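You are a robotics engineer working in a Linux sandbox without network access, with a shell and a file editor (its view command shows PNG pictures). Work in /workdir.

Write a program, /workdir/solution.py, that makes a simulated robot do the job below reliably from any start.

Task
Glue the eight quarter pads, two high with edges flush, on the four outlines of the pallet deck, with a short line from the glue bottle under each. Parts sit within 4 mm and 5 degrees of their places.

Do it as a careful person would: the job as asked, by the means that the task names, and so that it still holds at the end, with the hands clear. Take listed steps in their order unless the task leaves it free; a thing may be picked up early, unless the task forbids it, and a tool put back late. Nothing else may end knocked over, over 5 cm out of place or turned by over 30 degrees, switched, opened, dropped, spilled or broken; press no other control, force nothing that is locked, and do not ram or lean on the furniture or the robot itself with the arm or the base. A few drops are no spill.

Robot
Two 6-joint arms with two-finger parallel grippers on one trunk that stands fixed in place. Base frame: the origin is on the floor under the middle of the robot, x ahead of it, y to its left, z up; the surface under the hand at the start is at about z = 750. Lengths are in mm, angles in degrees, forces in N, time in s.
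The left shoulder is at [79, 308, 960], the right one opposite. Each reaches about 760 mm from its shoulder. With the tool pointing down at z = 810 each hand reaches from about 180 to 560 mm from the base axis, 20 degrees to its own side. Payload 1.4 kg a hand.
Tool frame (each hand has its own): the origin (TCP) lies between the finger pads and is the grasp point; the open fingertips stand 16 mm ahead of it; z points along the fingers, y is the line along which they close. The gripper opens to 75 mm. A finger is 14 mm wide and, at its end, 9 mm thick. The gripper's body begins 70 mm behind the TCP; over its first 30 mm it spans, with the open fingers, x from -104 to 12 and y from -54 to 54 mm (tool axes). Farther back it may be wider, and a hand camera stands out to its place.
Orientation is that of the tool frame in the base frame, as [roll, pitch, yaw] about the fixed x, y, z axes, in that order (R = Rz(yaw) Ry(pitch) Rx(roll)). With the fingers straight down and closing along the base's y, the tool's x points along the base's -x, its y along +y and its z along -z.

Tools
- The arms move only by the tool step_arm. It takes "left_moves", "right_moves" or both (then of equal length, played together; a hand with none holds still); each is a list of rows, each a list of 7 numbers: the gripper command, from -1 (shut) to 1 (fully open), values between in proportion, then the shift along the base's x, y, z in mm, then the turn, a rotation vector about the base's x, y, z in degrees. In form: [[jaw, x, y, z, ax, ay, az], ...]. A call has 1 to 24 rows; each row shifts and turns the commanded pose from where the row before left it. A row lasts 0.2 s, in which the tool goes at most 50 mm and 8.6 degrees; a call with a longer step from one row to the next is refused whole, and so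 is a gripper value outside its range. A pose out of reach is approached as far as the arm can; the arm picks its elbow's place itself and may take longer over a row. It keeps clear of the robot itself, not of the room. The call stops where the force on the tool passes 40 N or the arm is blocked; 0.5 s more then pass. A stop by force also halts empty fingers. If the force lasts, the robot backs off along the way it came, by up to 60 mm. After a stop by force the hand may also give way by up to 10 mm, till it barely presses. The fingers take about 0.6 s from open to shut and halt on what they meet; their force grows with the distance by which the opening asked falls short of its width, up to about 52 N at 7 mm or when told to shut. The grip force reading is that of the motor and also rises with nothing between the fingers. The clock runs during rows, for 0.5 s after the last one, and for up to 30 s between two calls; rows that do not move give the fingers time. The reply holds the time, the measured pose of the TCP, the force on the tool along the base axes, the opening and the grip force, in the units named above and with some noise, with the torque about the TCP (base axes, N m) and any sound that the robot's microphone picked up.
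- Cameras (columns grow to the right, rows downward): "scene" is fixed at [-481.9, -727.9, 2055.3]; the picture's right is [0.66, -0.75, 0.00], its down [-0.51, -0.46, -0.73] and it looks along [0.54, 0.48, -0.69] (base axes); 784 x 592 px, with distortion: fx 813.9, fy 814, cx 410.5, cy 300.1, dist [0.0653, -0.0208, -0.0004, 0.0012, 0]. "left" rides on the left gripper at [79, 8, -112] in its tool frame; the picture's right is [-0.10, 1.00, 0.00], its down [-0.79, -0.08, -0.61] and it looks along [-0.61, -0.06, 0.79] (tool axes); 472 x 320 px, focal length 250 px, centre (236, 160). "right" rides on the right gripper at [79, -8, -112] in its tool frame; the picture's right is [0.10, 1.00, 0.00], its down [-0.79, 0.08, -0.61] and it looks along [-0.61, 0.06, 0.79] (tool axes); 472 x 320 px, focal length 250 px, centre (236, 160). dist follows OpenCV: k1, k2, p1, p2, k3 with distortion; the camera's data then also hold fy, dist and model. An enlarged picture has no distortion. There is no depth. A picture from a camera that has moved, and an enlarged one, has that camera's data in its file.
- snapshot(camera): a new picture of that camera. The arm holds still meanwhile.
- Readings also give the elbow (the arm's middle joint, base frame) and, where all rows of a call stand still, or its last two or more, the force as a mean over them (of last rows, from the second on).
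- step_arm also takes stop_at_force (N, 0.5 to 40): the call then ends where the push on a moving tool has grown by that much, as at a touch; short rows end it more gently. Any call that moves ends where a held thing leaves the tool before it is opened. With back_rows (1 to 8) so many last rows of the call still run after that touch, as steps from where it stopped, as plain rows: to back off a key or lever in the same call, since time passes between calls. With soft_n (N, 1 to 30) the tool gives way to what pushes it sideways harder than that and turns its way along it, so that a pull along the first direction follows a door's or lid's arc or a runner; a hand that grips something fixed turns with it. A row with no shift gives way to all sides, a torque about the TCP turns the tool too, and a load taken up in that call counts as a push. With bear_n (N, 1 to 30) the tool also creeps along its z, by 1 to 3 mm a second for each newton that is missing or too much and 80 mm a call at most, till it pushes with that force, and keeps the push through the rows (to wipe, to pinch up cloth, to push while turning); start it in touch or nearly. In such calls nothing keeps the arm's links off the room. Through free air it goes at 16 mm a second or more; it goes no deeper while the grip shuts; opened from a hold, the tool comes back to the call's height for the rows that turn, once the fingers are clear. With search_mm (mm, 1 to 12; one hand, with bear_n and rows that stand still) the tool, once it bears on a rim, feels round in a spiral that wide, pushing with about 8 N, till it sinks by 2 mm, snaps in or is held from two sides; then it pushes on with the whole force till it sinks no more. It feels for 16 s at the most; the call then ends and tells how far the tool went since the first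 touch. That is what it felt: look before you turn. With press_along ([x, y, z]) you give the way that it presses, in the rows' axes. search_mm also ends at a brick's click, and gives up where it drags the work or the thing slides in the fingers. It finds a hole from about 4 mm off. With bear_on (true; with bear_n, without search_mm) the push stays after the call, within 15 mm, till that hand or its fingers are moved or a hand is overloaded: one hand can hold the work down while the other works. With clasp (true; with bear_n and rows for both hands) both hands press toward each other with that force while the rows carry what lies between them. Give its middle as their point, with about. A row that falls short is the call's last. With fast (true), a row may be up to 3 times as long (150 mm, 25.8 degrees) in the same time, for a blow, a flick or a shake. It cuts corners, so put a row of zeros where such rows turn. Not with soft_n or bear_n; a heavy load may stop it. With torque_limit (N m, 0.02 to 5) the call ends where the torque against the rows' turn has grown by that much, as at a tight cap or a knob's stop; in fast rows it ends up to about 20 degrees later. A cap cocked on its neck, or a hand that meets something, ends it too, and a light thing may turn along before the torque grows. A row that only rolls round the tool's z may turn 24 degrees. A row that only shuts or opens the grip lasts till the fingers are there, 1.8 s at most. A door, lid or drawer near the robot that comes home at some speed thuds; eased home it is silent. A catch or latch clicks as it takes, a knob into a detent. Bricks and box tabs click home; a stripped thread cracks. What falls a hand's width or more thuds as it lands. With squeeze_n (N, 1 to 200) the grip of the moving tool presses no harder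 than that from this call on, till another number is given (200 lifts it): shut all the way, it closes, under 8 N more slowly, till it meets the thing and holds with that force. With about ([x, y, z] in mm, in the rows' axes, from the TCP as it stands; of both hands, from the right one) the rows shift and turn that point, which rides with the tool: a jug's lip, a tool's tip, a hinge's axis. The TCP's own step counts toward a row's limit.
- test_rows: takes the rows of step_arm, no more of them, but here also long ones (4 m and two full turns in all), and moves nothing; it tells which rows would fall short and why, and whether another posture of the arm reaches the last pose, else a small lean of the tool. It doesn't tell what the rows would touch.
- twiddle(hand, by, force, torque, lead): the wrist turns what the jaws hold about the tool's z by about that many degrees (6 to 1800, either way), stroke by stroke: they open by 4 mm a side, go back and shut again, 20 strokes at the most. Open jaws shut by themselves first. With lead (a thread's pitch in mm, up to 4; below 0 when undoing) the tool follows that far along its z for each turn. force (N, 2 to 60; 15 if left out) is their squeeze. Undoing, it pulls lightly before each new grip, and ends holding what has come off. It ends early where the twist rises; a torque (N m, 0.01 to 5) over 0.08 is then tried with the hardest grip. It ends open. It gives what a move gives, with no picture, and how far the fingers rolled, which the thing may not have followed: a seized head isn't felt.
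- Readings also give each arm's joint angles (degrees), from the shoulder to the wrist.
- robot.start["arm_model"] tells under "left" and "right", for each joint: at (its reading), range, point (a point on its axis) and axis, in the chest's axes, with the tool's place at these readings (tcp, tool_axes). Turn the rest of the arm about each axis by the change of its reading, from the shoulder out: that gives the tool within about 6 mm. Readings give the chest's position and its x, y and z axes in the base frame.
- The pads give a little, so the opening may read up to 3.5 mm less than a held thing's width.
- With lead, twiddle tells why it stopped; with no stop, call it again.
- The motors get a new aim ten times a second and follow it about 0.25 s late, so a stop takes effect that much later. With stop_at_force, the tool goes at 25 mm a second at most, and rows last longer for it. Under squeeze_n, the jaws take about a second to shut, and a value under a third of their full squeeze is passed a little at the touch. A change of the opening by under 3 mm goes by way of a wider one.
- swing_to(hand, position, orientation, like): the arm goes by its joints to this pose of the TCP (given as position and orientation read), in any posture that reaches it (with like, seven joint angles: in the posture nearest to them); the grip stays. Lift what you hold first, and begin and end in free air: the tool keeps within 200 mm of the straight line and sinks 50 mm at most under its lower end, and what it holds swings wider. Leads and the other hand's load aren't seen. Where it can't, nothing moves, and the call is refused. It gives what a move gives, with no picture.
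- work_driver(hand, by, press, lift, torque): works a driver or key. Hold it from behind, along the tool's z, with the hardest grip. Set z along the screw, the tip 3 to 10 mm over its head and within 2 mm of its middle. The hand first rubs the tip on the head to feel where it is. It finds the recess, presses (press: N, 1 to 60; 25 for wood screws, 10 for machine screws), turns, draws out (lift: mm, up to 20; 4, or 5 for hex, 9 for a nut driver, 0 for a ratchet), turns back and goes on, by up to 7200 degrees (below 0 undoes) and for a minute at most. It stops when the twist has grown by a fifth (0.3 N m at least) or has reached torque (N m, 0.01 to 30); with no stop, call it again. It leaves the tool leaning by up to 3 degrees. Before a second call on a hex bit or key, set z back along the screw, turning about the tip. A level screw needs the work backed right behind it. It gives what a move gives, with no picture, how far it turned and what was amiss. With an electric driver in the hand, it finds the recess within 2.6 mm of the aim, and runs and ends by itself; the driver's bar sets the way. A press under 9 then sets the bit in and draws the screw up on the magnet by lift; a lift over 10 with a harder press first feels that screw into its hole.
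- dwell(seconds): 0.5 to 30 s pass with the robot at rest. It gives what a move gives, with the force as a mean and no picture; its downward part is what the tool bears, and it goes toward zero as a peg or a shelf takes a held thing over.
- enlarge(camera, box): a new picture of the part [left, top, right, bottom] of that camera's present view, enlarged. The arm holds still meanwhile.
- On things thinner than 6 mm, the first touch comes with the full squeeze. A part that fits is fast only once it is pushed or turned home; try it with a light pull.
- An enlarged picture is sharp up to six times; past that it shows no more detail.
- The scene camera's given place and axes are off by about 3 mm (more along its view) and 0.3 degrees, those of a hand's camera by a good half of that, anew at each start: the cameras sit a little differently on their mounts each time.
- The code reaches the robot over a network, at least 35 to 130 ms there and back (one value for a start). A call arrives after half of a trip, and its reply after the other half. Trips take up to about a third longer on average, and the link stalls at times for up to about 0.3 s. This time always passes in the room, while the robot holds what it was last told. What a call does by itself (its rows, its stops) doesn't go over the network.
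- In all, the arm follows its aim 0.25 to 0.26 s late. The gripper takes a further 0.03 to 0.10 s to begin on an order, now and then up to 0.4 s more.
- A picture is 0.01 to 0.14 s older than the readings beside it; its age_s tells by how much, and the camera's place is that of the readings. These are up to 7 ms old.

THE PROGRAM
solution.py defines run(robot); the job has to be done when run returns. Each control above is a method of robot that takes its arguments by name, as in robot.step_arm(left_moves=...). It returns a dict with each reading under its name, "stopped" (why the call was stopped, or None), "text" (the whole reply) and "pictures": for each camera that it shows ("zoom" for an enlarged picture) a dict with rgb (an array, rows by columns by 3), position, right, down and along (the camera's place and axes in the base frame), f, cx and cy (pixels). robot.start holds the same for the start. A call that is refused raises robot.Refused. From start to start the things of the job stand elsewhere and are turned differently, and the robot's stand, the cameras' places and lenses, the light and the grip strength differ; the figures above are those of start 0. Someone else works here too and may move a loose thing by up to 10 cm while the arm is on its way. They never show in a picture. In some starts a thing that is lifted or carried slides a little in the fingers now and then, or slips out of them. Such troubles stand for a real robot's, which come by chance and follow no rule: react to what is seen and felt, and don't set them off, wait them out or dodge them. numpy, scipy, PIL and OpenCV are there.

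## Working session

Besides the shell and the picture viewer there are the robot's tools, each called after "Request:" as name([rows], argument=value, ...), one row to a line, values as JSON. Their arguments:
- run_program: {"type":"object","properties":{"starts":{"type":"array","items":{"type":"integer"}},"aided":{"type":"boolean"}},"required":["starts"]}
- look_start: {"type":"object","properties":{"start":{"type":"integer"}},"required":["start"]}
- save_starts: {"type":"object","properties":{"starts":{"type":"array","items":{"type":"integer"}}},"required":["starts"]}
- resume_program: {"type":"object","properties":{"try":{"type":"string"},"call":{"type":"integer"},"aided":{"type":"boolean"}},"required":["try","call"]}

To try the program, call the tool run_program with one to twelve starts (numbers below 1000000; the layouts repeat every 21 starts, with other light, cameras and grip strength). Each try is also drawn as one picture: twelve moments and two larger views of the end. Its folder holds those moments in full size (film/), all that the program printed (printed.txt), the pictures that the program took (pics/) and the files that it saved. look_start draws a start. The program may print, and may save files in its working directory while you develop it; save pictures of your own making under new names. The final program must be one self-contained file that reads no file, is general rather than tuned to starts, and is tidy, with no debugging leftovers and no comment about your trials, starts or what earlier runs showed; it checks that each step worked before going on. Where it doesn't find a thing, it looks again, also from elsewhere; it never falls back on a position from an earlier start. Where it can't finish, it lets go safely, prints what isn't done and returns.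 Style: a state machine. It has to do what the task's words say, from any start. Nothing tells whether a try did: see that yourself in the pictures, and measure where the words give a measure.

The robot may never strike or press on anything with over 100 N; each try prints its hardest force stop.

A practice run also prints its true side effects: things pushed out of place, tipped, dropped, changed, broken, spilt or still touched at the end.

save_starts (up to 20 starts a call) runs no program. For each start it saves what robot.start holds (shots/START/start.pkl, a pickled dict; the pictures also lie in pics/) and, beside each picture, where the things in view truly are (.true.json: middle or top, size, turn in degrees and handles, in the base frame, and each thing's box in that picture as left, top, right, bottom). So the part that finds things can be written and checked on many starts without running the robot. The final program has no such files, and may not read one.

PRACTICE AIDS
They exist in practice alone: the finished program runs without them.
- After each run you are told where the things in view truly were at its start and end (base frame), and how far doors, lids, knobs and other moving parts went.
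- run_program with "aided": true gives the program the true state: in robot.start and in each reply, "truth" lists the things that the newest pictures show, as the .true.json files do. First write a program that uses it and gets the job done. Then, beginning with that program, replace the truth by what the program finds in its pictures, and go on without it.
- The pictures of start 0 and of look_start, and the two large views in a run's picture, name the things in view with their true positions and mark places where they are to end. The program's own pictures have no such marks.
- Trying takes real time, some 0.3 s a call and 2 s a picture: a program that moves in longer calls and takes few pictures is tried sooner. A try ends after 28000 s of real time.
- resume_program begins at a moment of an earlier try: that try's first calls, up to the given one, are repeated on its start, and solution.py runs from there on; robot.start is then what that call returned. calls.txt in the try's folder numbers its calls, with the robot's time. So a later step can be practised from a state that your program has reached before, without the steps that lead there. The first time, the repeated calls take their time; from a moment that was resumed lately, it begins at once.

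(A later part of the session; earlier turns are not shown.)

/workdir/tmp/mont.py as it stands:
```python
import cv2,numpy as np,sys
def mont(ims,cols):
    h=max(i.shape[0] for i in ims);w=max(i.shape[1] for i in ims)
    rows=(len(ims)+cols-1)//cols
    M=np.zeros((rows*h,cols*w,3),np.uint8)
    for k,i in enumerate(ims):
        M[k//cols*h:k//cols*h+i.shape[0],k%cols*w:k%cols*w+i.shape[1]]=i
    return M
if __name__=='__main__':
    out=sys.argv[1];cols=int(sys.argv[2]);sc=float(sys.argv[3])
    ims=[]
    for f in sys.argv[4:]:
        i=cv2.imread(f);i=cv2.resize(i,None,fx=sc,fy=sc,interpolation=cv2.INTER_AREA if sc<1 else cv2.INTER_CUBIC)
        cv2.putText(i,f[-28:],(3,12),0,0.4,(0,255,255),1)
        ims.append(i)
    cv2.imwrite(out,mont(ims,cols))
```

View /workdir/tmp/m.png

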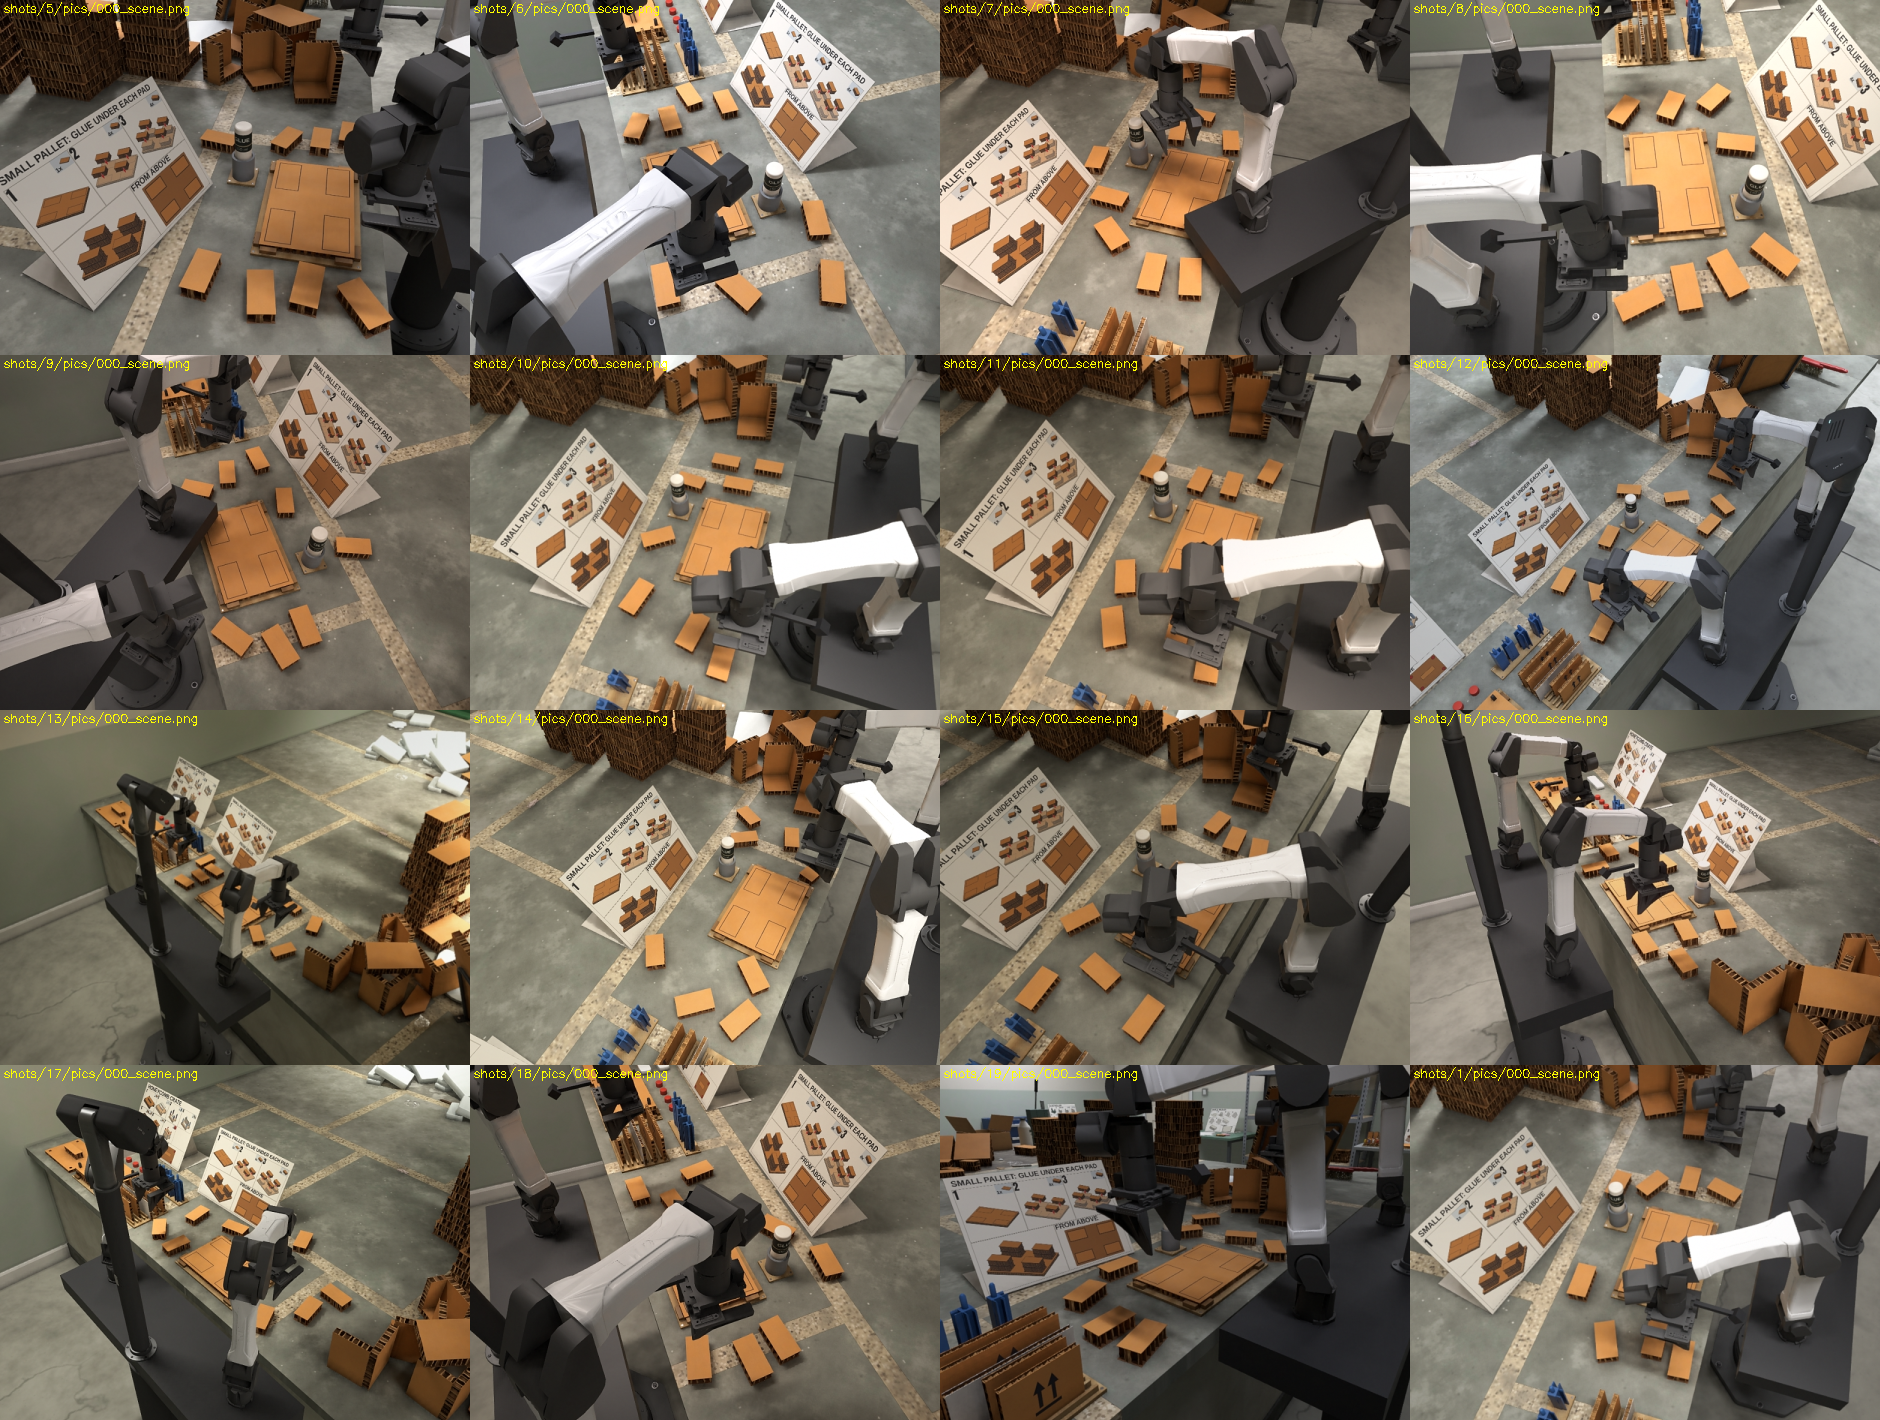

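Request:
run_program(starts=[1], aided=true)

```text
start 1: the program ran to its end; ended at 1 s after 4 calls; force stops 0; side effects: none; picture: runs/003_start1/film.png
truly, at the start (base frame, mm): quarter pad middle [310.0, -164.0, 765.0], turned -19.0 degrees; quarter pad middle [299.0, 409.0, 765.0], turned -85.0 degrees; quarter pad middle [423.0, -177.0, 765.0], turned -88.0 degrees; quarter pad middle [377.0, 374.0, 765.0], turned -86.0 degrees; quarter pad middle [534.0, -126.0, 765.0], turned -118.0 degrees; quarter pad middle [619.0, 269.0, 765.0], turned -87.0 degrees; quarter pad middle [637.0, -94.0, 765.0], turned 86.0 degrees; quarter pad middle [497.0, 416.0, 765.0], turned 115.0 degrees; short wall middle [314.0, 655.0, 808.0], turned -90.0 degrees; short wall middle [347.0, 655.0, 808.0], turned -90.0 degrees; white divider middle [380.0, 655.0, 800.0], turned -90.0 degrees; long wall middle [413.0, 655.0, 808.0], turned -90.0 degrees; long wall middle [446.0, 655.0, 808.0], turned -90.0 degrees; corner post middle [545.0, 590.0, 821.0], turned 180.0 degrees; corner protector middle [445.0, -452.0, 830.0], turned 10.0 degrees; pallet deck middle [415.0, 120.0, 765.0], turned -90.0 degrees
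truly, at the end (base frame, mm): quarter pad middle [310.0, -164.0, 765.0], turned -19.0 degrees; quarter pad middle [299.0, 409.0, 765.0], turned -85.0 degrees; quarter pad middle [423.0, -177.0, 765.0], turned -88.0 degrees; quarter pad middle [377.0, 374.0, 765.0], turned -86.0 degrees; quarter pad middle [534.0, -126.0, 765.0], turned -118.0 degrees; quarter pad middle [619.0, 269.0, 765.0], turned -87.0 degrees; quarter pad middle [637.0, -94.0, 765.0], turned 86.0 degrees; quarter pad middle [497.0, 416.0, 765.0], turned 115.0 degrees; short wall middle [314.0, 655.0, 808.0], turned -90.0 degrees; short wall middle [347.0, 655.0, 808.0], turned -90.0 degrees; white divider middle [380.0, 655.0, 800.0], turned -90.0 degrees; long wall middle [413.0, 655.0, 808.0], turned -90.0 degrees; long wall middle [446.0, 655.0, 808.0], turned -90.0 degrees; corner post middle [545.0, 590.0, 821.0], turned 180.0 degrees; corner protector middle [445.0, -452.0, 830.0], turned 10.0 degrees; pallet deck middle [415.0, 120.0, 765.0], turned -90.0 degrees
y': 500.3, 'age_s': 0.03, 'rgb': (591, 784, 3)}
4.56 times; it has an f, cx and cy of its own
dict_keys(['stopped', 'text', '4.56 times; it has an f, cx and cy of its own', 'truth', 'pictures'])
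[{'name': 'quarter pad', 'centre': [310.0, -164.0, 765.0], 'size': [100.0, 53.0, 30.0], 'yaw': -19.0, 'tilt': 0, 'foot_top_z': [750.0, 780.0]}, {'name': 'quarter pad', 'centre': [299.0, 409.0, 765.0], 'size': [100.0, 53.0, 30.0], 'yaw': -85.0, 'tilt': 0, 'foot_top_z': [750.0, 780.0]}, {'name': 'quarter pad', 'centre': [423.0, -177.0, 765.0], 'size': [100.0, 53.0, 30.0], 'yaw': -88.0, 'tilt': 0, 'foot_top_z': [750.0, 780.0]}, {'name': 'quarter pad', 'centre': [377.0, 374.0, 765.0], 'size': [100.0, 53.0, 30.0], 'yaw': -86.0, 'tilt': 0, 'foot_top_z': [750.0, 780.0]}, {'name': 'quarter pad', 'centre': [534.0, -126.0, 765.0], 'size': [100.0, 53.0, 30.0], 'yaw': -118.0, 'tilt': 0, 'foot_top_z': [750.0, 780.0]}, {'name': 'quarter pad', 'centre': [619.0, 269.0, 765.0], 'size': [100.0, 53.0, 30.0], 'yaw': -87.0, 'tilt': 0, 'foot_top_z': [750.0, 780.0]}, {'name': 'quarter pad', 'centre': [637.0, -94.0, 765.0], 'size': [100.0, 53.0, 30.0], 'yaw': 86.0, 'tilt': 0, 'foot_top_z': [750.0, 780.0]}, {'name': 'quarter pad', 'centre': [497.0, 416.0, 765.0], 'size': [100.0, 53.0, 30.0], 'yaw': 115.0, 'tilt': 0, 'foot_top_z': [750.0, 780.0]}, {'name': 'short wall', 'centre': [314.0, 655.0, 808.0], 'size': [123.0, 10.0, 100.0], 'yaw': -90.0, 'tilt': 0, 'foot_top_z': [758.0, 857.0]}, {'name': 'short wall', 'centre': [347.0, 655.0, 808.0], 'size': [123.0, 10.0, 100.0], 'yaw': -90.0, 'tilt': 0, 'foot_top_z': [758.0, 857.0]}, {'name': 'white divider', 'centre': [380.0, 655.0, 800.0], 'size': [196.0, 10.0, 85.0], 'yaw': -90.0, 'tilt': 0, 'foot_top_z': [758.0, 843.0]}, {'name': 'long wall', 'centre': [413.0, 655.0, 808.0], 'size': [189.0, 10.0, 100.0], 'yaw': -90.0, 'tilt': 0, 'foot_top_z': [758.0, 857.0]}, {'name': 'long wall', 'centre': [446.0, 655.0, 808.0], 'size': [189.0, 10.0, 100.0], 'yaw':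 -90.0, 'tilt': 0, 'foot_top_z': [758.0, 857.0]}, {'name': 'corner post', 'centre': [545.0, 590.0, 821.0], 'size': [31.0, 31.0, 127.0], 'yaw': 180.0, 'tilt': 0, 'foot_top_z': [758.0, 885.0]}, {'name': 'corner protector', 'centre': [445.0, -452.0, 830.0], 'size': [135.0, 135.0, 160.0], 'yaw': 10.0, 'tilt': 0, 'foot_top_z': [750.0, 910.0]}, {'name': 'pallet deck', 'centre': [415.0, 120.0, 765.0], 'size': [300.0, 200.0, 15.0], 'yaw': -90.0, 'tilt': 0, 'foot_top_z': [758.0, 773.0]}]
['Refused', 'start']
```

```bash
cd /workdir; ls -R runs/003_start1; cat runs/003_start1/calls.txt; head -c 1500 runs/003_start1/printed.txt; python3 tmp/mont.py tmp/m.png 2 1 runs/003_start1/pics/*zoom*.png
```

```text
runs/003_start1:
calls.txt
film
film.png
pics
printed.txt
solution.py

runs/003_start1/film:
00_0s.png
01_0s.png
02_0s.png
03_0s.png
04_0s.png
05_0s.png
06_1s.png
07_1s.png
08_1s.png
09_1s.png
10_1s.png
11_1s.png

runs/003_start1/pics:
000_left.json
000_left.png
000_right.json
000_right.png
000_scene.json
000_scene.png
001_zoom.json
001_zoom.png
002_zoom.json
002_zoom.png
003_zoom.json
003_zoom.png
004_zoom.json
004_zoom.png
1 0.1 s enlarge
2 0.2 s enlarge
3 0.3 s enlarge
4 0.5 s enlarge
{'position': array([ 237.2,  864.2, 1943.5]), 'right': array([-0.9596, -0.2813,  0.    ]), 'down': array([-0.2323,  0.7923, -0.5642]), 'along': array([ 0.1587, -0.5414, -0.8256]), 'f': 1509.8, 'cx': 757.7, 'cy': 369.2, 'age_s': 0.039, 'rgb': (591, 784, 3)}
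1.86 times; it has an f, cx and cy of its own
{'position': array([ 237.2,  864.2, 1943.5]), 'right': array([-0.9596, -0.2813,  0.    ]), 'down': array([-0.2323,  0.7923, -0.5642]), 'along': array([ 0.1587, -0.5414, -0.8256]), 'f': 4016.6, 'cx': 690.2, 'cy': 640.7, 'age_s': 0.046, 'rgb': (591, 784, 3)}
4.94 times; it has an f, cx and cy of its own
{'position': array([ 237.2,  864.2, 1943.5]), 'right': array([-0.9596, -0.2813,  0.    ]), 'down': array([-0.2323,  0.7923, -0.5642]), 'along': array([ 0.1587, -0.5414, -0.8256]), 'f': 2535.4, 'cx': 347.1, 'cy': 249.2, 'age_s': 0.033, 'rgb': (591, 784, 3)}
3.12 times; it has an f, cx and cy of its own
{'position': array([ 237.2,  864.2, 1943.5]), 'right': array([-0.9596, -0.2813,  0.    ]), 'down': array([-0.2323,  0.7923, -0.5642]), 'along': array([ 0.1587, -0.5414, -0.8256]), 'f': 3708.2, 'cx': 1233.5, 'cy': 500.3, 'age_s': 0.03, 'rgb': (591, 784, 3)}
4.56 times; it has an f, cx and cy of its own
dict_keys(['stopped', 'text', '4.56 times; it has an f, cx and cy of its own', 'truth', 'pictures'])
[{'name': 'quarter pad', 'centre': [310.0, -164.0, 765.0], 'size': [100.0, 53.0, 30.0], 'yaw': -19.0, 'tilt': 0, 'foot_top_z': [750.0, 780.0]}, {'name': 'quarter pad', 'centre': [299.0, 4
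```

View /workdir/tmp/m.png

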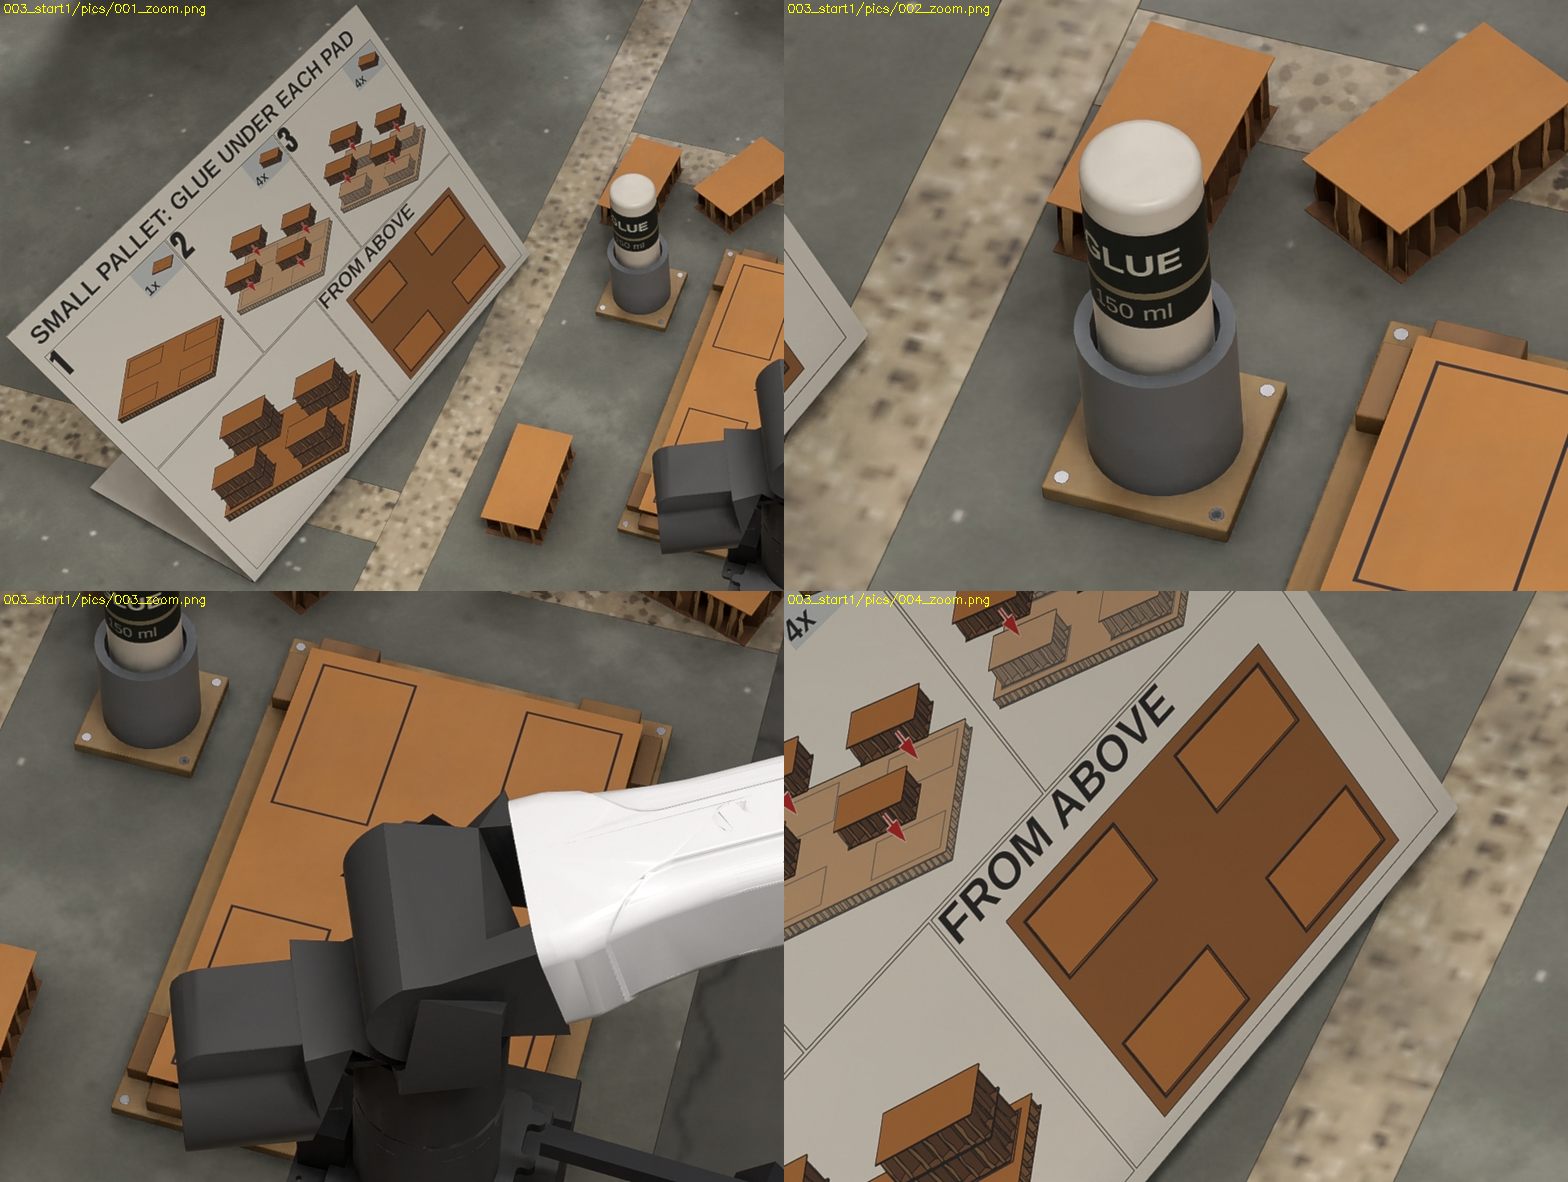

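View /workdir/runs/003_start1/film.png

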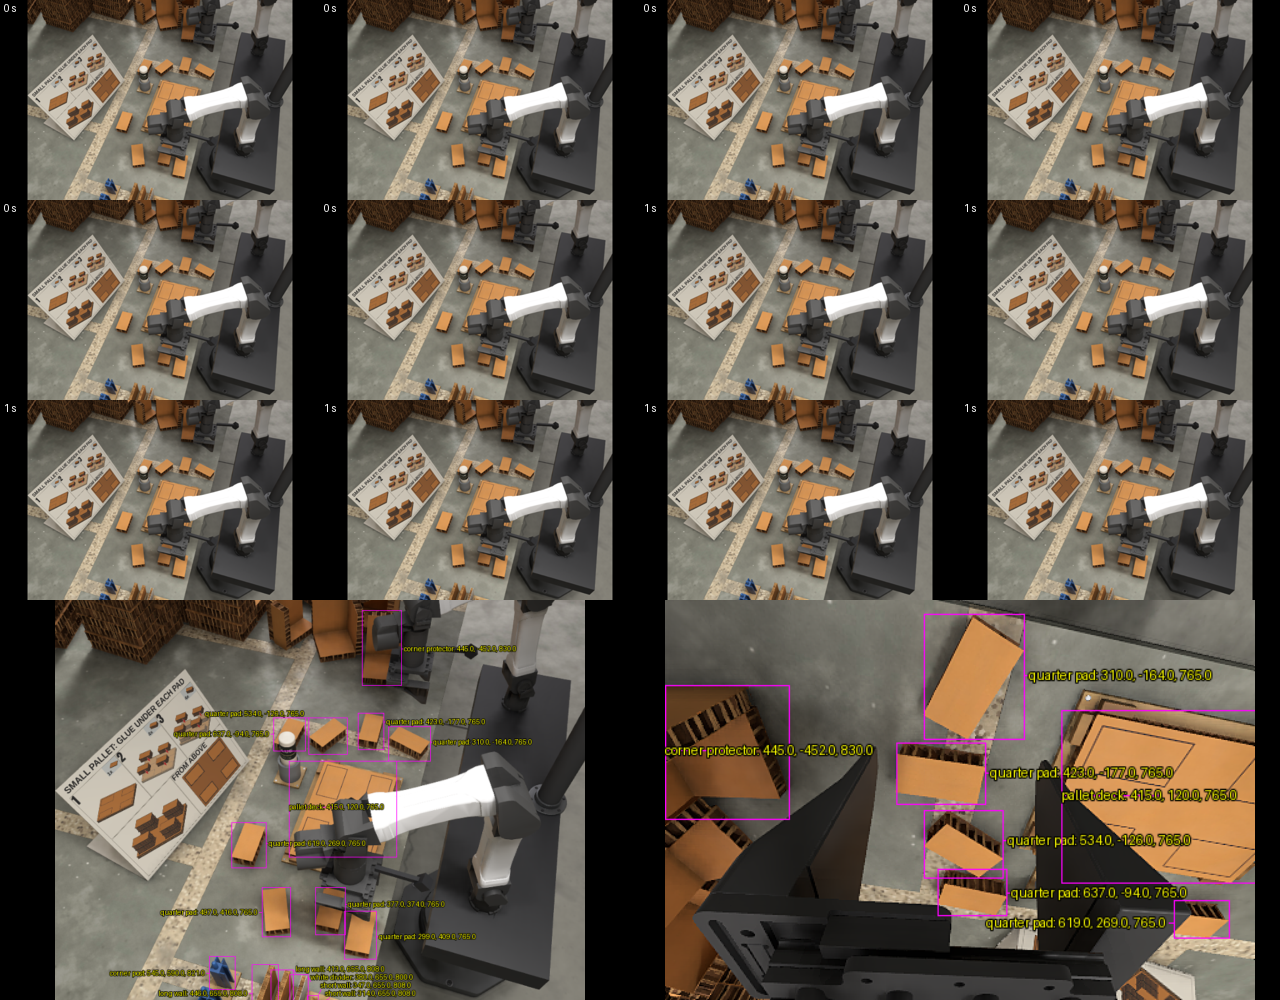

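```bash
cd /workdir; cat > tmp/kin0.py <<'E'
import pickle,numpy as np
from scipy.spatial.transform import Rotation as Rot
np.set_printoptions(precision=2,suppress=True,linewidth=160)
for s in [0,1,4,7]:
    st=pickle.load(open(f'/workdir/shots/{s}/start.pkl','rb'))
    for h in ['left','right']:
        m=st['arm_model'][h]
        # go to zero config
        P=np.array(m['point']);A=np.array(m['axis']);at=np.array(m['at'])
        R=np.eye(3);t=np.zeros(3);pts=[];axs=[]
        q=np.array([0,0,0,90,90,90,0])
        for i in range(7):
            pts.append(R@P[i]+t);axs.append(R@A[i])
            if np.linalg.norm(A[i])<.5: continue
            Ri=Rot.from_rotvec(A[i]/np.linalg.norm(A[i])*np.radians(q[i]-at[i])).as_matrix()
            t=R@(P[i]-Ri@P[i])+t;R=R@Ri
        print(s,h,at, st['chest position'],st['chest axes'])
        if s==0: print(np.c_[np.array(pts),np.array(axs)])
        print(R@np.array(m['tcp'])+t, (R@np.array(m['tool_axes']).T).T.ravel())
E
python3 tmp/kin0.py
cat > solution.py <<'E'
import time,os,sys
def run(robot):
    print(os.getcwd(), os.path.exists('/workdir/tmp/mont.py'), sys.version, os.cpu_count())
    def go(**k):
        t=time.time()
        r=robot.step_arm(**k)
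        print(round(time.time()-t,2),r['time_s'],r['left_position'],r['left_orientation'],r['left_force'],r['stopped'],list(r['pictures']))
        return r
    r=go(left_moves=[[1,0,0,0,0,0,0]])
    print(r['text'])
    for i in range(3): go(left_moves=[[1,0,0,0,0,0,0]]*2)
    go(left_moves=[[1,30,-30,0,0,0,0]]*4)
    for i in range(3): go(left_moves=[[1,0,0,0,0,0,0]]*2)
    for i in range(5): go(left_moves=[[1,1,0,0,0,0,0]])
    for i in range(5): go(left_moves=[[1,0,1,0,0,0,0]])
    for i in range(5): go(left_moves=[[1,0,0,1,0,0,0]])
    for i in range(5): go(left_moves=[[1,-1,0,0,0,0,0]])
    for i in range(5): go(left_moves=[[1,0,-1,0,0,0,0]])
    for i in range(5): go(left_moves=[[1,0,0,-1,0,0,0]])
    t=time.time();r=robot.test_rows(left_moves=[[1,300,0,0,0,0,0]]);print(time.time()-t,r)
    t=time.time();r=robot.snapshot(camera='left');print(time.time()-t,r['text'],r.keys())
    t=time.time();r=robot.enlarge(camera='left',box=[100,50,336,210]);print(time.time()-t,r['text'],{a:(b.shape if a=='rgb' else b) for a,b in r['pictures']['zoom'].items()})
    t=time.time();r=robot.enlarge(camera='left',box=[0,0,472,320]);print(time.time()-t,r['text'],{a:(b.shape if a=='rgb' else b) for a,b in r['pictures']['zoom'].items()})
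    t=time.time();r=robot.dwell(seconds=0.5);print(time.time()-t,r['text'],r.keys())
E
```

```text
0 left [-22.33   6.01   0.    99.96  74.35  90.67 -22.27] [-0.0, -0.1, 960.0] [[1.0, 0.0, 0.0], [0.0, 1.0, 0.0], [0.0, 0.0, 1.0]]
[[ 60.   300.   -40.9    0.     0.    -1.  ]
 [ 80.   300.    -0.    -0.     1.     0.  ]
 [ 80.   300.    -0.     0.     0.     0.  ]
 [ 80.03 299.99 263.95  -0.     1.    -0.  ]
 [324.99 300.04 323.97  -0.     1.    -0.  ]
 [364.52 299.97 249.99   1.     0.     0.  ]
 [325.   299.98 214.66  -0.     0.     1.  ]]
[281.05 299.99  83.73] [-1. -0. -0. -0.  1. -0.  0. -0. -1.]
0 right [13.39  9.55  0.   95.36 75.65 89.5  13.37] [-0.0, -0.1, 960.0] [[1.0, 0.0, 0.0], [0.0, 1.0, 0.0], [0.0, 0.0, 1.0]]
[[  60.   -300.    -40.9     0.      0.      1.  ]
 [  80.06 -299.94   -0.     -0.      1.      0.  ]
 [  80.06 -299.94   -0.      0.      0.      0.  ]
 [  80.05 -299.98  263.96   -0.      1.      0.  ]
 [ 325.   -299.98  324.     -0.      1.      0.  ]
 [ 364.48 -299.95  249.99   -1.      0.     -0.  ]
 [ 325.   -300.03  214.7     0.     -0.     -1.  ]]
[ 281.   -300.04   83.68] [-1. -0. -0. -0.  1. -0.  0. -0. -1.]
1 left [-23.62   5.66   0.   100.22  74.4   90.74 -23.34] [-0.0, 0.1, 960.0] [[1.0, 0.0, 0.0], [0.0, 1.0, 0.0], [0.0, 0.0, 1.0]]
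[280.99 300.01  83.66] [-1.  0. -0.  0.  1.  0.  0.  0. -1.]
1 right [26.3   7.48  0.   97.57 74.38 89.59 26.21] [-0.0, 0.1, 960.0] [[1.0, 0.0, 0.0], [0.0, 1.0, 0.0], [0.0, 0.0, 1.0]]
[ 280.95 -299.98   83.67] [-1. -0.  0.  0.  1.  0. -0.  0. -1.]
4 left [-60.06   3.27   0.    97.39  79.61  90.73 -59.78] [-0.0, 0.1, 960.0] [[1.0, -0.0002, 0.0], [0.0002, 1.0, 0.0], [0.0, 0.0, 1.0]]
[280.96 299.98  83.68] [-1. -0.  0.  0.  1.  0. -0. -0. -1.]
4 right [49.67 28.31  0.   70.08 81.44 89.61 49.35] [-0.0, 0.1, 960.0] [[1.0, -0.0002, 0.0], [0.0002, 1.0, 0.0], [0.0, 0.0, 1.0]]
[ 281.07 -299.98   83.73] [-1.  0. -0. -0.  1.  0.  0.  0. -1.]
7 left [-17.19   0.23   0.   105.39  74.1   90.3  -17.88] [-0.1, -0.0, 960.1] [[1.0, -0.0002, 0.0], [0.0002, 1.0, 0.0], [0.0, 0.0, 1.0]]
[280.98 299.96  83.73] [-1. -0. -0. -0.  1. -0. -0. -0. -1.]
7 right [-8.56  7.28  0.   98.78 74.49 90.73 -8.21] [-0.1, -0.0, 960.1] [[1.0, -0.0002, 0.0], [0.0002, 1.0, 0.0], [0.0, 0.0, 1.0]]
[ 280.99 -299.95   83.73] [-1. -0. -0.  0.  1.  0. -0. -0. -1.]
```

Request:
run_program(starts=[1])

```text
start 1: the program ran to its end; ended at 34 s after 43 calls; force stops 0; side effects: none; picture: runs/004_start1/film.png
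truly, at the start (base frame, mm): quarter pad middle [310.0, -164.0, 765.0], turned -19.0 degrees; quarter pad middle [299.0, 409.0, 765.0], turned -85.0 degrees; quarter pad middle [423.0, -177.0, 765.0], turned -88.0 degrees; quarter pad middle [377.0, 374.0, 765.0], turned -86.0 degrees; quarter pad middle [534.0, -126.0, 765.0], turned -118.0 degrees; quarter pad middle [619.0, 269.0, 765.0], turned -87.0 degrees; quarter pad middle [637.0, -94.0, 765.0], turned 86.0 degrees; quarter pad middle [497.0, 416.0, 765.0], turned 115.0 degrees; short wall middle [314.0, 655.0, 808.0], turned -90.0 degrees; short wall middle [347.0, 655.0, 808.0], turned -90.0 degrees; white divider middle [380.0, 655.0, 800.0], turned -90.0 degrees; long wall middle [413.0, 655.0, 808.0], turned -90.0 degrees; long wall middle [446.0, 655.0, 808.0], turned -90.0 degrees; corner post middle [545.0, 590.0, 821.0], turned 180.0 degrees; corner protector middle [445.0, -452.0, 830.0], turned 10.0 degrees; pallet deck middle [415.0, 120.0, 765.0], turned -90.0 degrees
truly, at the end (base frame, mm): quarter pad middle [310.0, -164.0, 765.0], turned -19.0 degrees; quarter pad middle [299.0, 409.0, 765.0], turned -85.0 degrees; quarter pad middle [423.0, -177.0, 765.0], turned -88.0 degrees; quarter pad middle [377.0, 374.0, 765.0], turned -86.0 degrees; quarter pad middle [534.0, -126.0, 765.0], turned -118.0 degrees; quarter pad middle [619.0, 269.0, 765.0], turned -87.0 degrees; quarter pad middle [637.0, -94.0, 765.0], turned 86.0 degrees; quarter pad middle [497.0, 416.0, 765.0], turned 115.0 degrees; pallet deck middle [415.0, 120.0, 765.0], turned -90.0 degrees; foam-tipped glue bottle middle [595.0, 30.0, 839.0], turned -90.0 degrees; corner post middle [545.0, 590.0, 821.0], turned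 180.0 degrees; corner protector middle [445.0, -452.0, 830.0], turned 10.0 degrees; long wall middle [413.0, 655.0, 808.0], turned -90.0 degrees; long wall middle [446.0, 655.0, 808.0], turned -90.0 degrees; white divider middle [380.0, 655.0, 800.0], turned -90.0 degrees; short wall middle [347.0, 655.0, 808.0], turned -90.0 degrees
, -179.9] [4.0, 0.6, 1.5] None []
0.51 31.7 [407.2, 301.5, 973.8] [179.6, -1.2, -179.9] [3.8, -0.5, 0.9] None []
0.52 32.5 [407.2, 301.5, 971.5] [179.6, -1.2, -179.9] [3.5, 0.0, 2.0] None []
0.23804926872253418 {'stopped': None, 'text': 'left hand would fall short: row 1 (row 1: joint 4 at its end (1 is at the shoulder); short by 258.0 mm and 0.0 degrees; no clear posture reaches the last pose from here)', 'left hand would fall short': 'row 1 (row 1: joint 4 at its end (1 is at the shoulder); short by 258.0 mm and 0.0 degrees; no clear posture reaches the last pose from here)', 'pictures': {}}
0.7409012317657471 taken dict_keys(['stopped', 'text', 'taken', 'pictures'])
0.49834227561950684 2.00 times; it has an f, cx and cy of its own {'position': array([ 330.3,  307.5, 1084.8]), 'right': array([0.0962, 0.9953, 0.0068]), 'down': array([ 0.7998, -0.0813,  0.5946]), 'along': array([ 0.5925, -0.0517, -0.8039]), 'f': 499.6, 'cx': 272.0, 'cy': 220.0, 'age_s': 0.025, 'rgb': (320, 472, 3)}
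0.9363822937011719 1.00 times; it has an f, cx and cy of its own {'position': array([ 330.3,  307.5, 1084.8]), 'right': array([0.0962, 0.9953, 0.0068]), 'down': array([ 0.7998, -0.0813,  0.5946]), 'along': array([ 0.5925, -0.0517, -0.8039]), 'f': 249.8, 'cx': 236.0, 'cy': 160.0, 'age_s': 0.025, 'rgb': (320, 472, 3)}
0.6521649360656738 time_s: 34.0
left_position: [407.1, 301.6, 971.6]
left_orientation: [179.6, -1.2, -179.9]
left_force: [3.6, 0.0, 2.0]
left_mean force: [3.56, 0.16, 1.18]
left_moment: [-0.03, 0.04, -0.04]
left_gripper_width: 74.9
left_grip_force: 0.0
left_joint angles: [-0.1, 28.2, 0.0, 71.5, 81.6, 90.4, 0.0]
left_elbow: [204.9, 298.8, 1193.5]
right_position: [292.6, -162.2, 975.7]
right_orientation: [179.4, 0.3, -179.9]
right_force: [0.6, 0.2, 0.2]
right_mean force: [0.0, 0.09, 0.12]
right_moment: [0.0, 0.02, 0.01]
right_gripper_width: 75.1
right_grip_force: 0.1
right_joint angles: [26.3, 7.5, 0.0, 97.6, 74.4, 89.6, 26.2]
right_elbow: [106.5, -275.5, 1222.0]
chest position: [-0.0, 0.1, 960.0]
chest axes: [[1.0, 0.0, 0.0], [0.0, 1.0, 0.0], [0.0, 0.0, 1.0]] dict_keys(['stopped', 'text', 'time_s', 'left_position', 'left_orientation', 'left_force', 'left_mean force', 'left_moment', 'left_gripper_width', 'left_grip_force', 'left_joint angles', 'left_elbow', 'right_position', 'right_orientation', 'right_force', 'right_mean force', 'right_moment', 'right_gripper_width', 'right_grip_force', 'right_joint angles', 'right_elbow', 'chest position', 'chest axes', 'pictures'])
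```

```bash
cd /workdir; cat runs/004*/printed.txt; ls runs/004*/pics | head -20
```

```text
/workdir/runs/004_start1 True 3.13.15 (main, Aug  5 2026, 12:25:43) [GCC 15.3.0] 2
0.56 0.8 [287.3, 420.9, 973.6] [179.4, -0.6, -179.7] [0.1, -0.1, 0.2] None []
time_s: 0.8
left_position: [287.3, 420.9, 973.6]
left_orientation: [179.4, -0.6, -179.7]
left_force: [0.1, -0.1, 0.2]
left_mean force: [-0.02, -0.35, -0.09]
left_moment: [-0.02, -0.01, 0.02]
left_gripper_width: 74.9
left_grip_force: 0.1
left_joint angles: [-23.6, 5.7, 0.0, 100.2, 74.4, 90.8, -23.3]
left_elbow: [100.5, 318.6, 1224.1]
right_position: [292.6, -162.2, 975.7]
right_orientation: [179.4, 0.3, -179.9]
right_force: [-0.2, -0.9, 0.6]
right_mean force: [0.54, -0.2, -0.13]
right_moment: [-0.02, -0.01, 0.01]
right_gripper_width: 75.1
right_grip_force: 0.0
right_joint angles: [26.3, 7.5, 0.0, 97.6, 74.4, 89.6, 26.2]
right_elbow: [106.5, -275.5, 1222.0]
left joints allow a turn about the tool's z of: [90.0, -150.0]
chest position: [-0.0, 0.1, 960.0]
chest axes: [[1.0, 0.0, 0.0], [0.0, 1.0, 0.0], [0.0, 0.0, 1.0]]
0.92 1.8 [287.3, 420.9, 973.6] [179.4, -0.6, -179.7] [-0.1, 0.1, 0.5] None []
0.86 2.8 [287.3, 420.9, 973.6] [179.4, -0.6, -179.7] [-0.2, -0.2, -0.1] None []
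0.64 3.8 [287.3, 420.9, 973.6] [179.4, -0.6, -179.7] [0.6, -0.3, -0.5] None []
1.53 5.2 [406.7, 303.4, 976.9] [179.6, 0.0, -180.0] [-7.1, 1.0, -3.4] None []
1.64 6.2 [407.2, 303.0, 976.8] [179.6, 0.1, 179.9] [-3.3, 0.7, -2.0] None []
0.63 7.3 [407.2, 303.0, 976.8] [179.6, 0.1, 179.9] [-3.3, 0.7, -1.2] None []
0.61 8.3 [407.3, 302.8, 976.6] [179.6, 0.2, 179.9] [-3.3, -0.5, -1.3] None []
0.64 9.1 [407.9, 302.8, 974.6] [179.6, -0.2, 179.9] [-4.1, 0.1, -1.2] None []
0.6 9.9 [408.9, 302.4, 974.9] [179.6, -0.1, 180.0] [-4.3, 0.4, -3.3] None []
0.49 10.7 [410.2, 302.2, 975.3] [179.6, 0.0, -180.0] [-4.9, 1.4, -2.4] None []
1.73 11.6 [410.4, 302.4, 975.0] [179.6, 0.0, -180.0] [-6.4, -0.2, -2.7] None []
0.85 12.4 [411.7, 301.8, 974.6] [179.6, 0.0, -180.0] [-4.3, 0.2, -1.5] None []
0.83 13.2 [411.6, 302.1, 974.7] [179.6, -0.1, -180.0] [-3.8, 1.0, -0.2] None []
0.85 14.0 [412.2, 302.9, 975.0] [179.6, 0.0, -179.9] [-5.0, 0.1, -2.1] None []
0.87 14.8 [412.5, 303.6, 975.0] [179.6, 0.1, -179.8] [0.1, 0.2, 0.2] None []
0.87 15.6 [412.0, 303.7, 974.9] [179.6, 0.0, -179.8] [-3.2, -0.5, -1.6] None []
0.92 16.4 [412.1, 303.9, 974.9] [179.6, 0.0, -179.7] [-2.6, -1.3, -1.1] None []
1.4 17.2 [411.2, 303.9, 975.3] [179.6, -0.2, -179.7] [-3.5, -0.9, -1.9] None []
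0.53 18.0 [411.3, 303.9, 975.3] [179.6, -0.2, -179.7] [-4.0, -0.8, -3.4] None []
0.79 18.8 [411.5, 303.9, 977.1] [179.6, -0.1, -179.7] [-3.6, -1.5, -2.3] None []
0.77 19.6 [411.8, 304.0, 978.6] [179.6, -0.1, -179.7] [-2.9, -1.1, -1.9] None []
0.61 20.5 [411.9, 303.9, 978.5] [179.6, 0.0, -179.7] [-3.8, -2.3, -1.0] None []
0.87 21.3 [411.6, 304.1, 978.8] [179.6, -0.1, -179.7] [0.4, -0.9, 0.5] None []
0.71 22.1 [411.4, 304.4, 978.8] [179.6, -0.1, -179.7] [1.6, -0.9, -0.5] None []
1.47 22.9 [411.3, 304.3, 978.8] [179.6, -0.1, -179.7] [3.2, -0.5, 1.6] None []
0.63 23.7 [409.8, 304.2, 977.4] [179.6, -0.5, -179.7] [4.0, -0.4, 2.1] None []
0.86 24.5 [407.2, 304.0, 975.4] [179.6, -1.1, -179.7] [4.0, 0.4, 0.8] None []
0.52 25.3 [407.0, 304.0, 975.4] [179.6, -1.2, -179.7] [1.7, -0.7, 0.0] None []
0.62 26.1 [407.1, 303.7, 975.3] [179.6, -1.2, -179.8] [2.5, 0.2, 1.3] None []
0.54 26.9 [407.1, 303.4, 975.3] [179.6, -1.2, -179.8] [1.7, -0.4, 0.5] None []
0.94 27.7 [407.0, 302.7, 975.5] [179.6, -1.2, -179.9] [0.2, -0.1, -0.5] None []
1.36 28.5 [406.9, 301.9, 975.3] [179.6, -1.2, -179.9] [-0.7, -0.3, -0.8] None []
0.56 29.3 [407.2, 302.0, 975.3] [179.6, -1.1, -179.9] [1.5, 0.6, -0.2] None []
0.57 30.1 [407.4, 301.7, 975.3] [179.6, -1.1, -179.9] [4.6, 0.2, 2.1] None []
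0.48 30.9 [407.4, 301.8, 974.0] [179.6, -1.1, -179.9] [4.0, 0.6, 1.5] None []
0.51 31.7 [407.2, 301.5, 973.8] [179.6, -1.2, -179.9] [3.8, -0.5, 0.9] None []
0.52 32.5 [407.2, 301.5, 971.5] [179.6, -1.2, -179.9] [3.5, 0.0, 2.0] None []
0.23804926872253418 {'stopped': None, 'text': 'left hand would fall short: row 1 (row 1: joint 4 at its end (1 is at the shoulder); short by 258.0 mm and 0.0 degrees; no clear posture reaches the last pose from here)', 'left hand would fall short': 'row 1 (row 1: joint 4 at its end (1 is at the shoulder); short by 258.0 mm and 0.0 degrees; no clear posture reaches the last pose from here)', 'pictures': {}}
0.7409012317657471 taken dict_keys(['stopped', 'text', 'taken', 'pictures'])
0.49834227561950684 2.00 times; it has an f, cx and cy of its own {'position': array([ 330.3,  307.5, 1084.8]), 'right': array([0.0962, 0.9953, 0.0068]), 'down': array([ 0.7998, -0.0813,  0.5946]), 'along': array([ 0.5925, -0.0517, -0.8039]), 'f': 499.6, 'cx': 272.0, 'cy': 220.0, 'age_s': 0.025, 'rgb': (320, 472, 3)}
0.9363822937011719 1.00 times; it has an f, cx and cy of its own {'position': array([ 330.3,  307.5, 1084.8]), 'right': array([0.0962, 0.9953, 0.0068]), 'down': array([ 0.7998, -0.0813,  0.5946]), 'along': array([ 0.5925, -0.0517, -0.8039]), 'f': 249.8, 'cx': 236.0, 'cy': 160.0, 'age_s': 0.025, 'rgb': (320, 472, 3)}
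0.6521649360656738 time_s: 34.0
left_position: [407.1, 301.6, 971.6]
left_orientation: [179.6, -1.2, -179.9]
left_force: [3.6, 0.0, 2.0]
left_mean force: [3.56, 0.16, 1.18]
left_moment: [-0.03, 0.04, -0.04]
left_gripper_width: 74.9
left_grip_force: 0.0
left_joint angles: [-0.1, 28.2, 0.0, 71.5, 81.6, 90.4, 0.0]
left_elbow: [204.9, 298.8, 1193.5]
right_position: [292.6, -162.2, 975.7]
right_orientation: [179.4, 0.3, -179.9]
right_force: [0.6, 0.2, 0.2]
right_mean force: [0.0, 0.09, 0.12]
right_moment: [0.0, 0.02, 0.01]
right_gripper_width: 75.1
right_grip_force: 0.1
right_joint angles: [26.3, 7.5, 0.0, 97.6, 74.4, 89.6, 26.2]
right_elbow: [106.5, -275.5, 1222.0]
chest position: [-0.0, 0.1, 960.0]
chest axes: [[1.0, 0.0, 0.0], [0.0, 1.0, 0.0], [0.0, 0.0, 1.0]] dict_keys(['stopped', 'text', 'time_s', 'left_position', 'left_orientation', 'left_force', 'left_mean force', 'left_moment', 'left_gripper_width', 'left_grip_force', 'left_joint angles', 'left_elbow', 'right_position', 'right_orientation', 'right_force', 'right_mean force', 'right_moment', 'right_gripper_width', 'right_grip_force', 'right_joint angles', 'right_elbow', 'chest position', 'chest axes', 'pictures'])
000_left.json
000_left.png
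000_right.json
000_right.png
000_scene.json
000_scene.png
045_left.json
045_left.png
046_zoom.json
046_zoom.png
048_zoom.json
048_zoom.png
```

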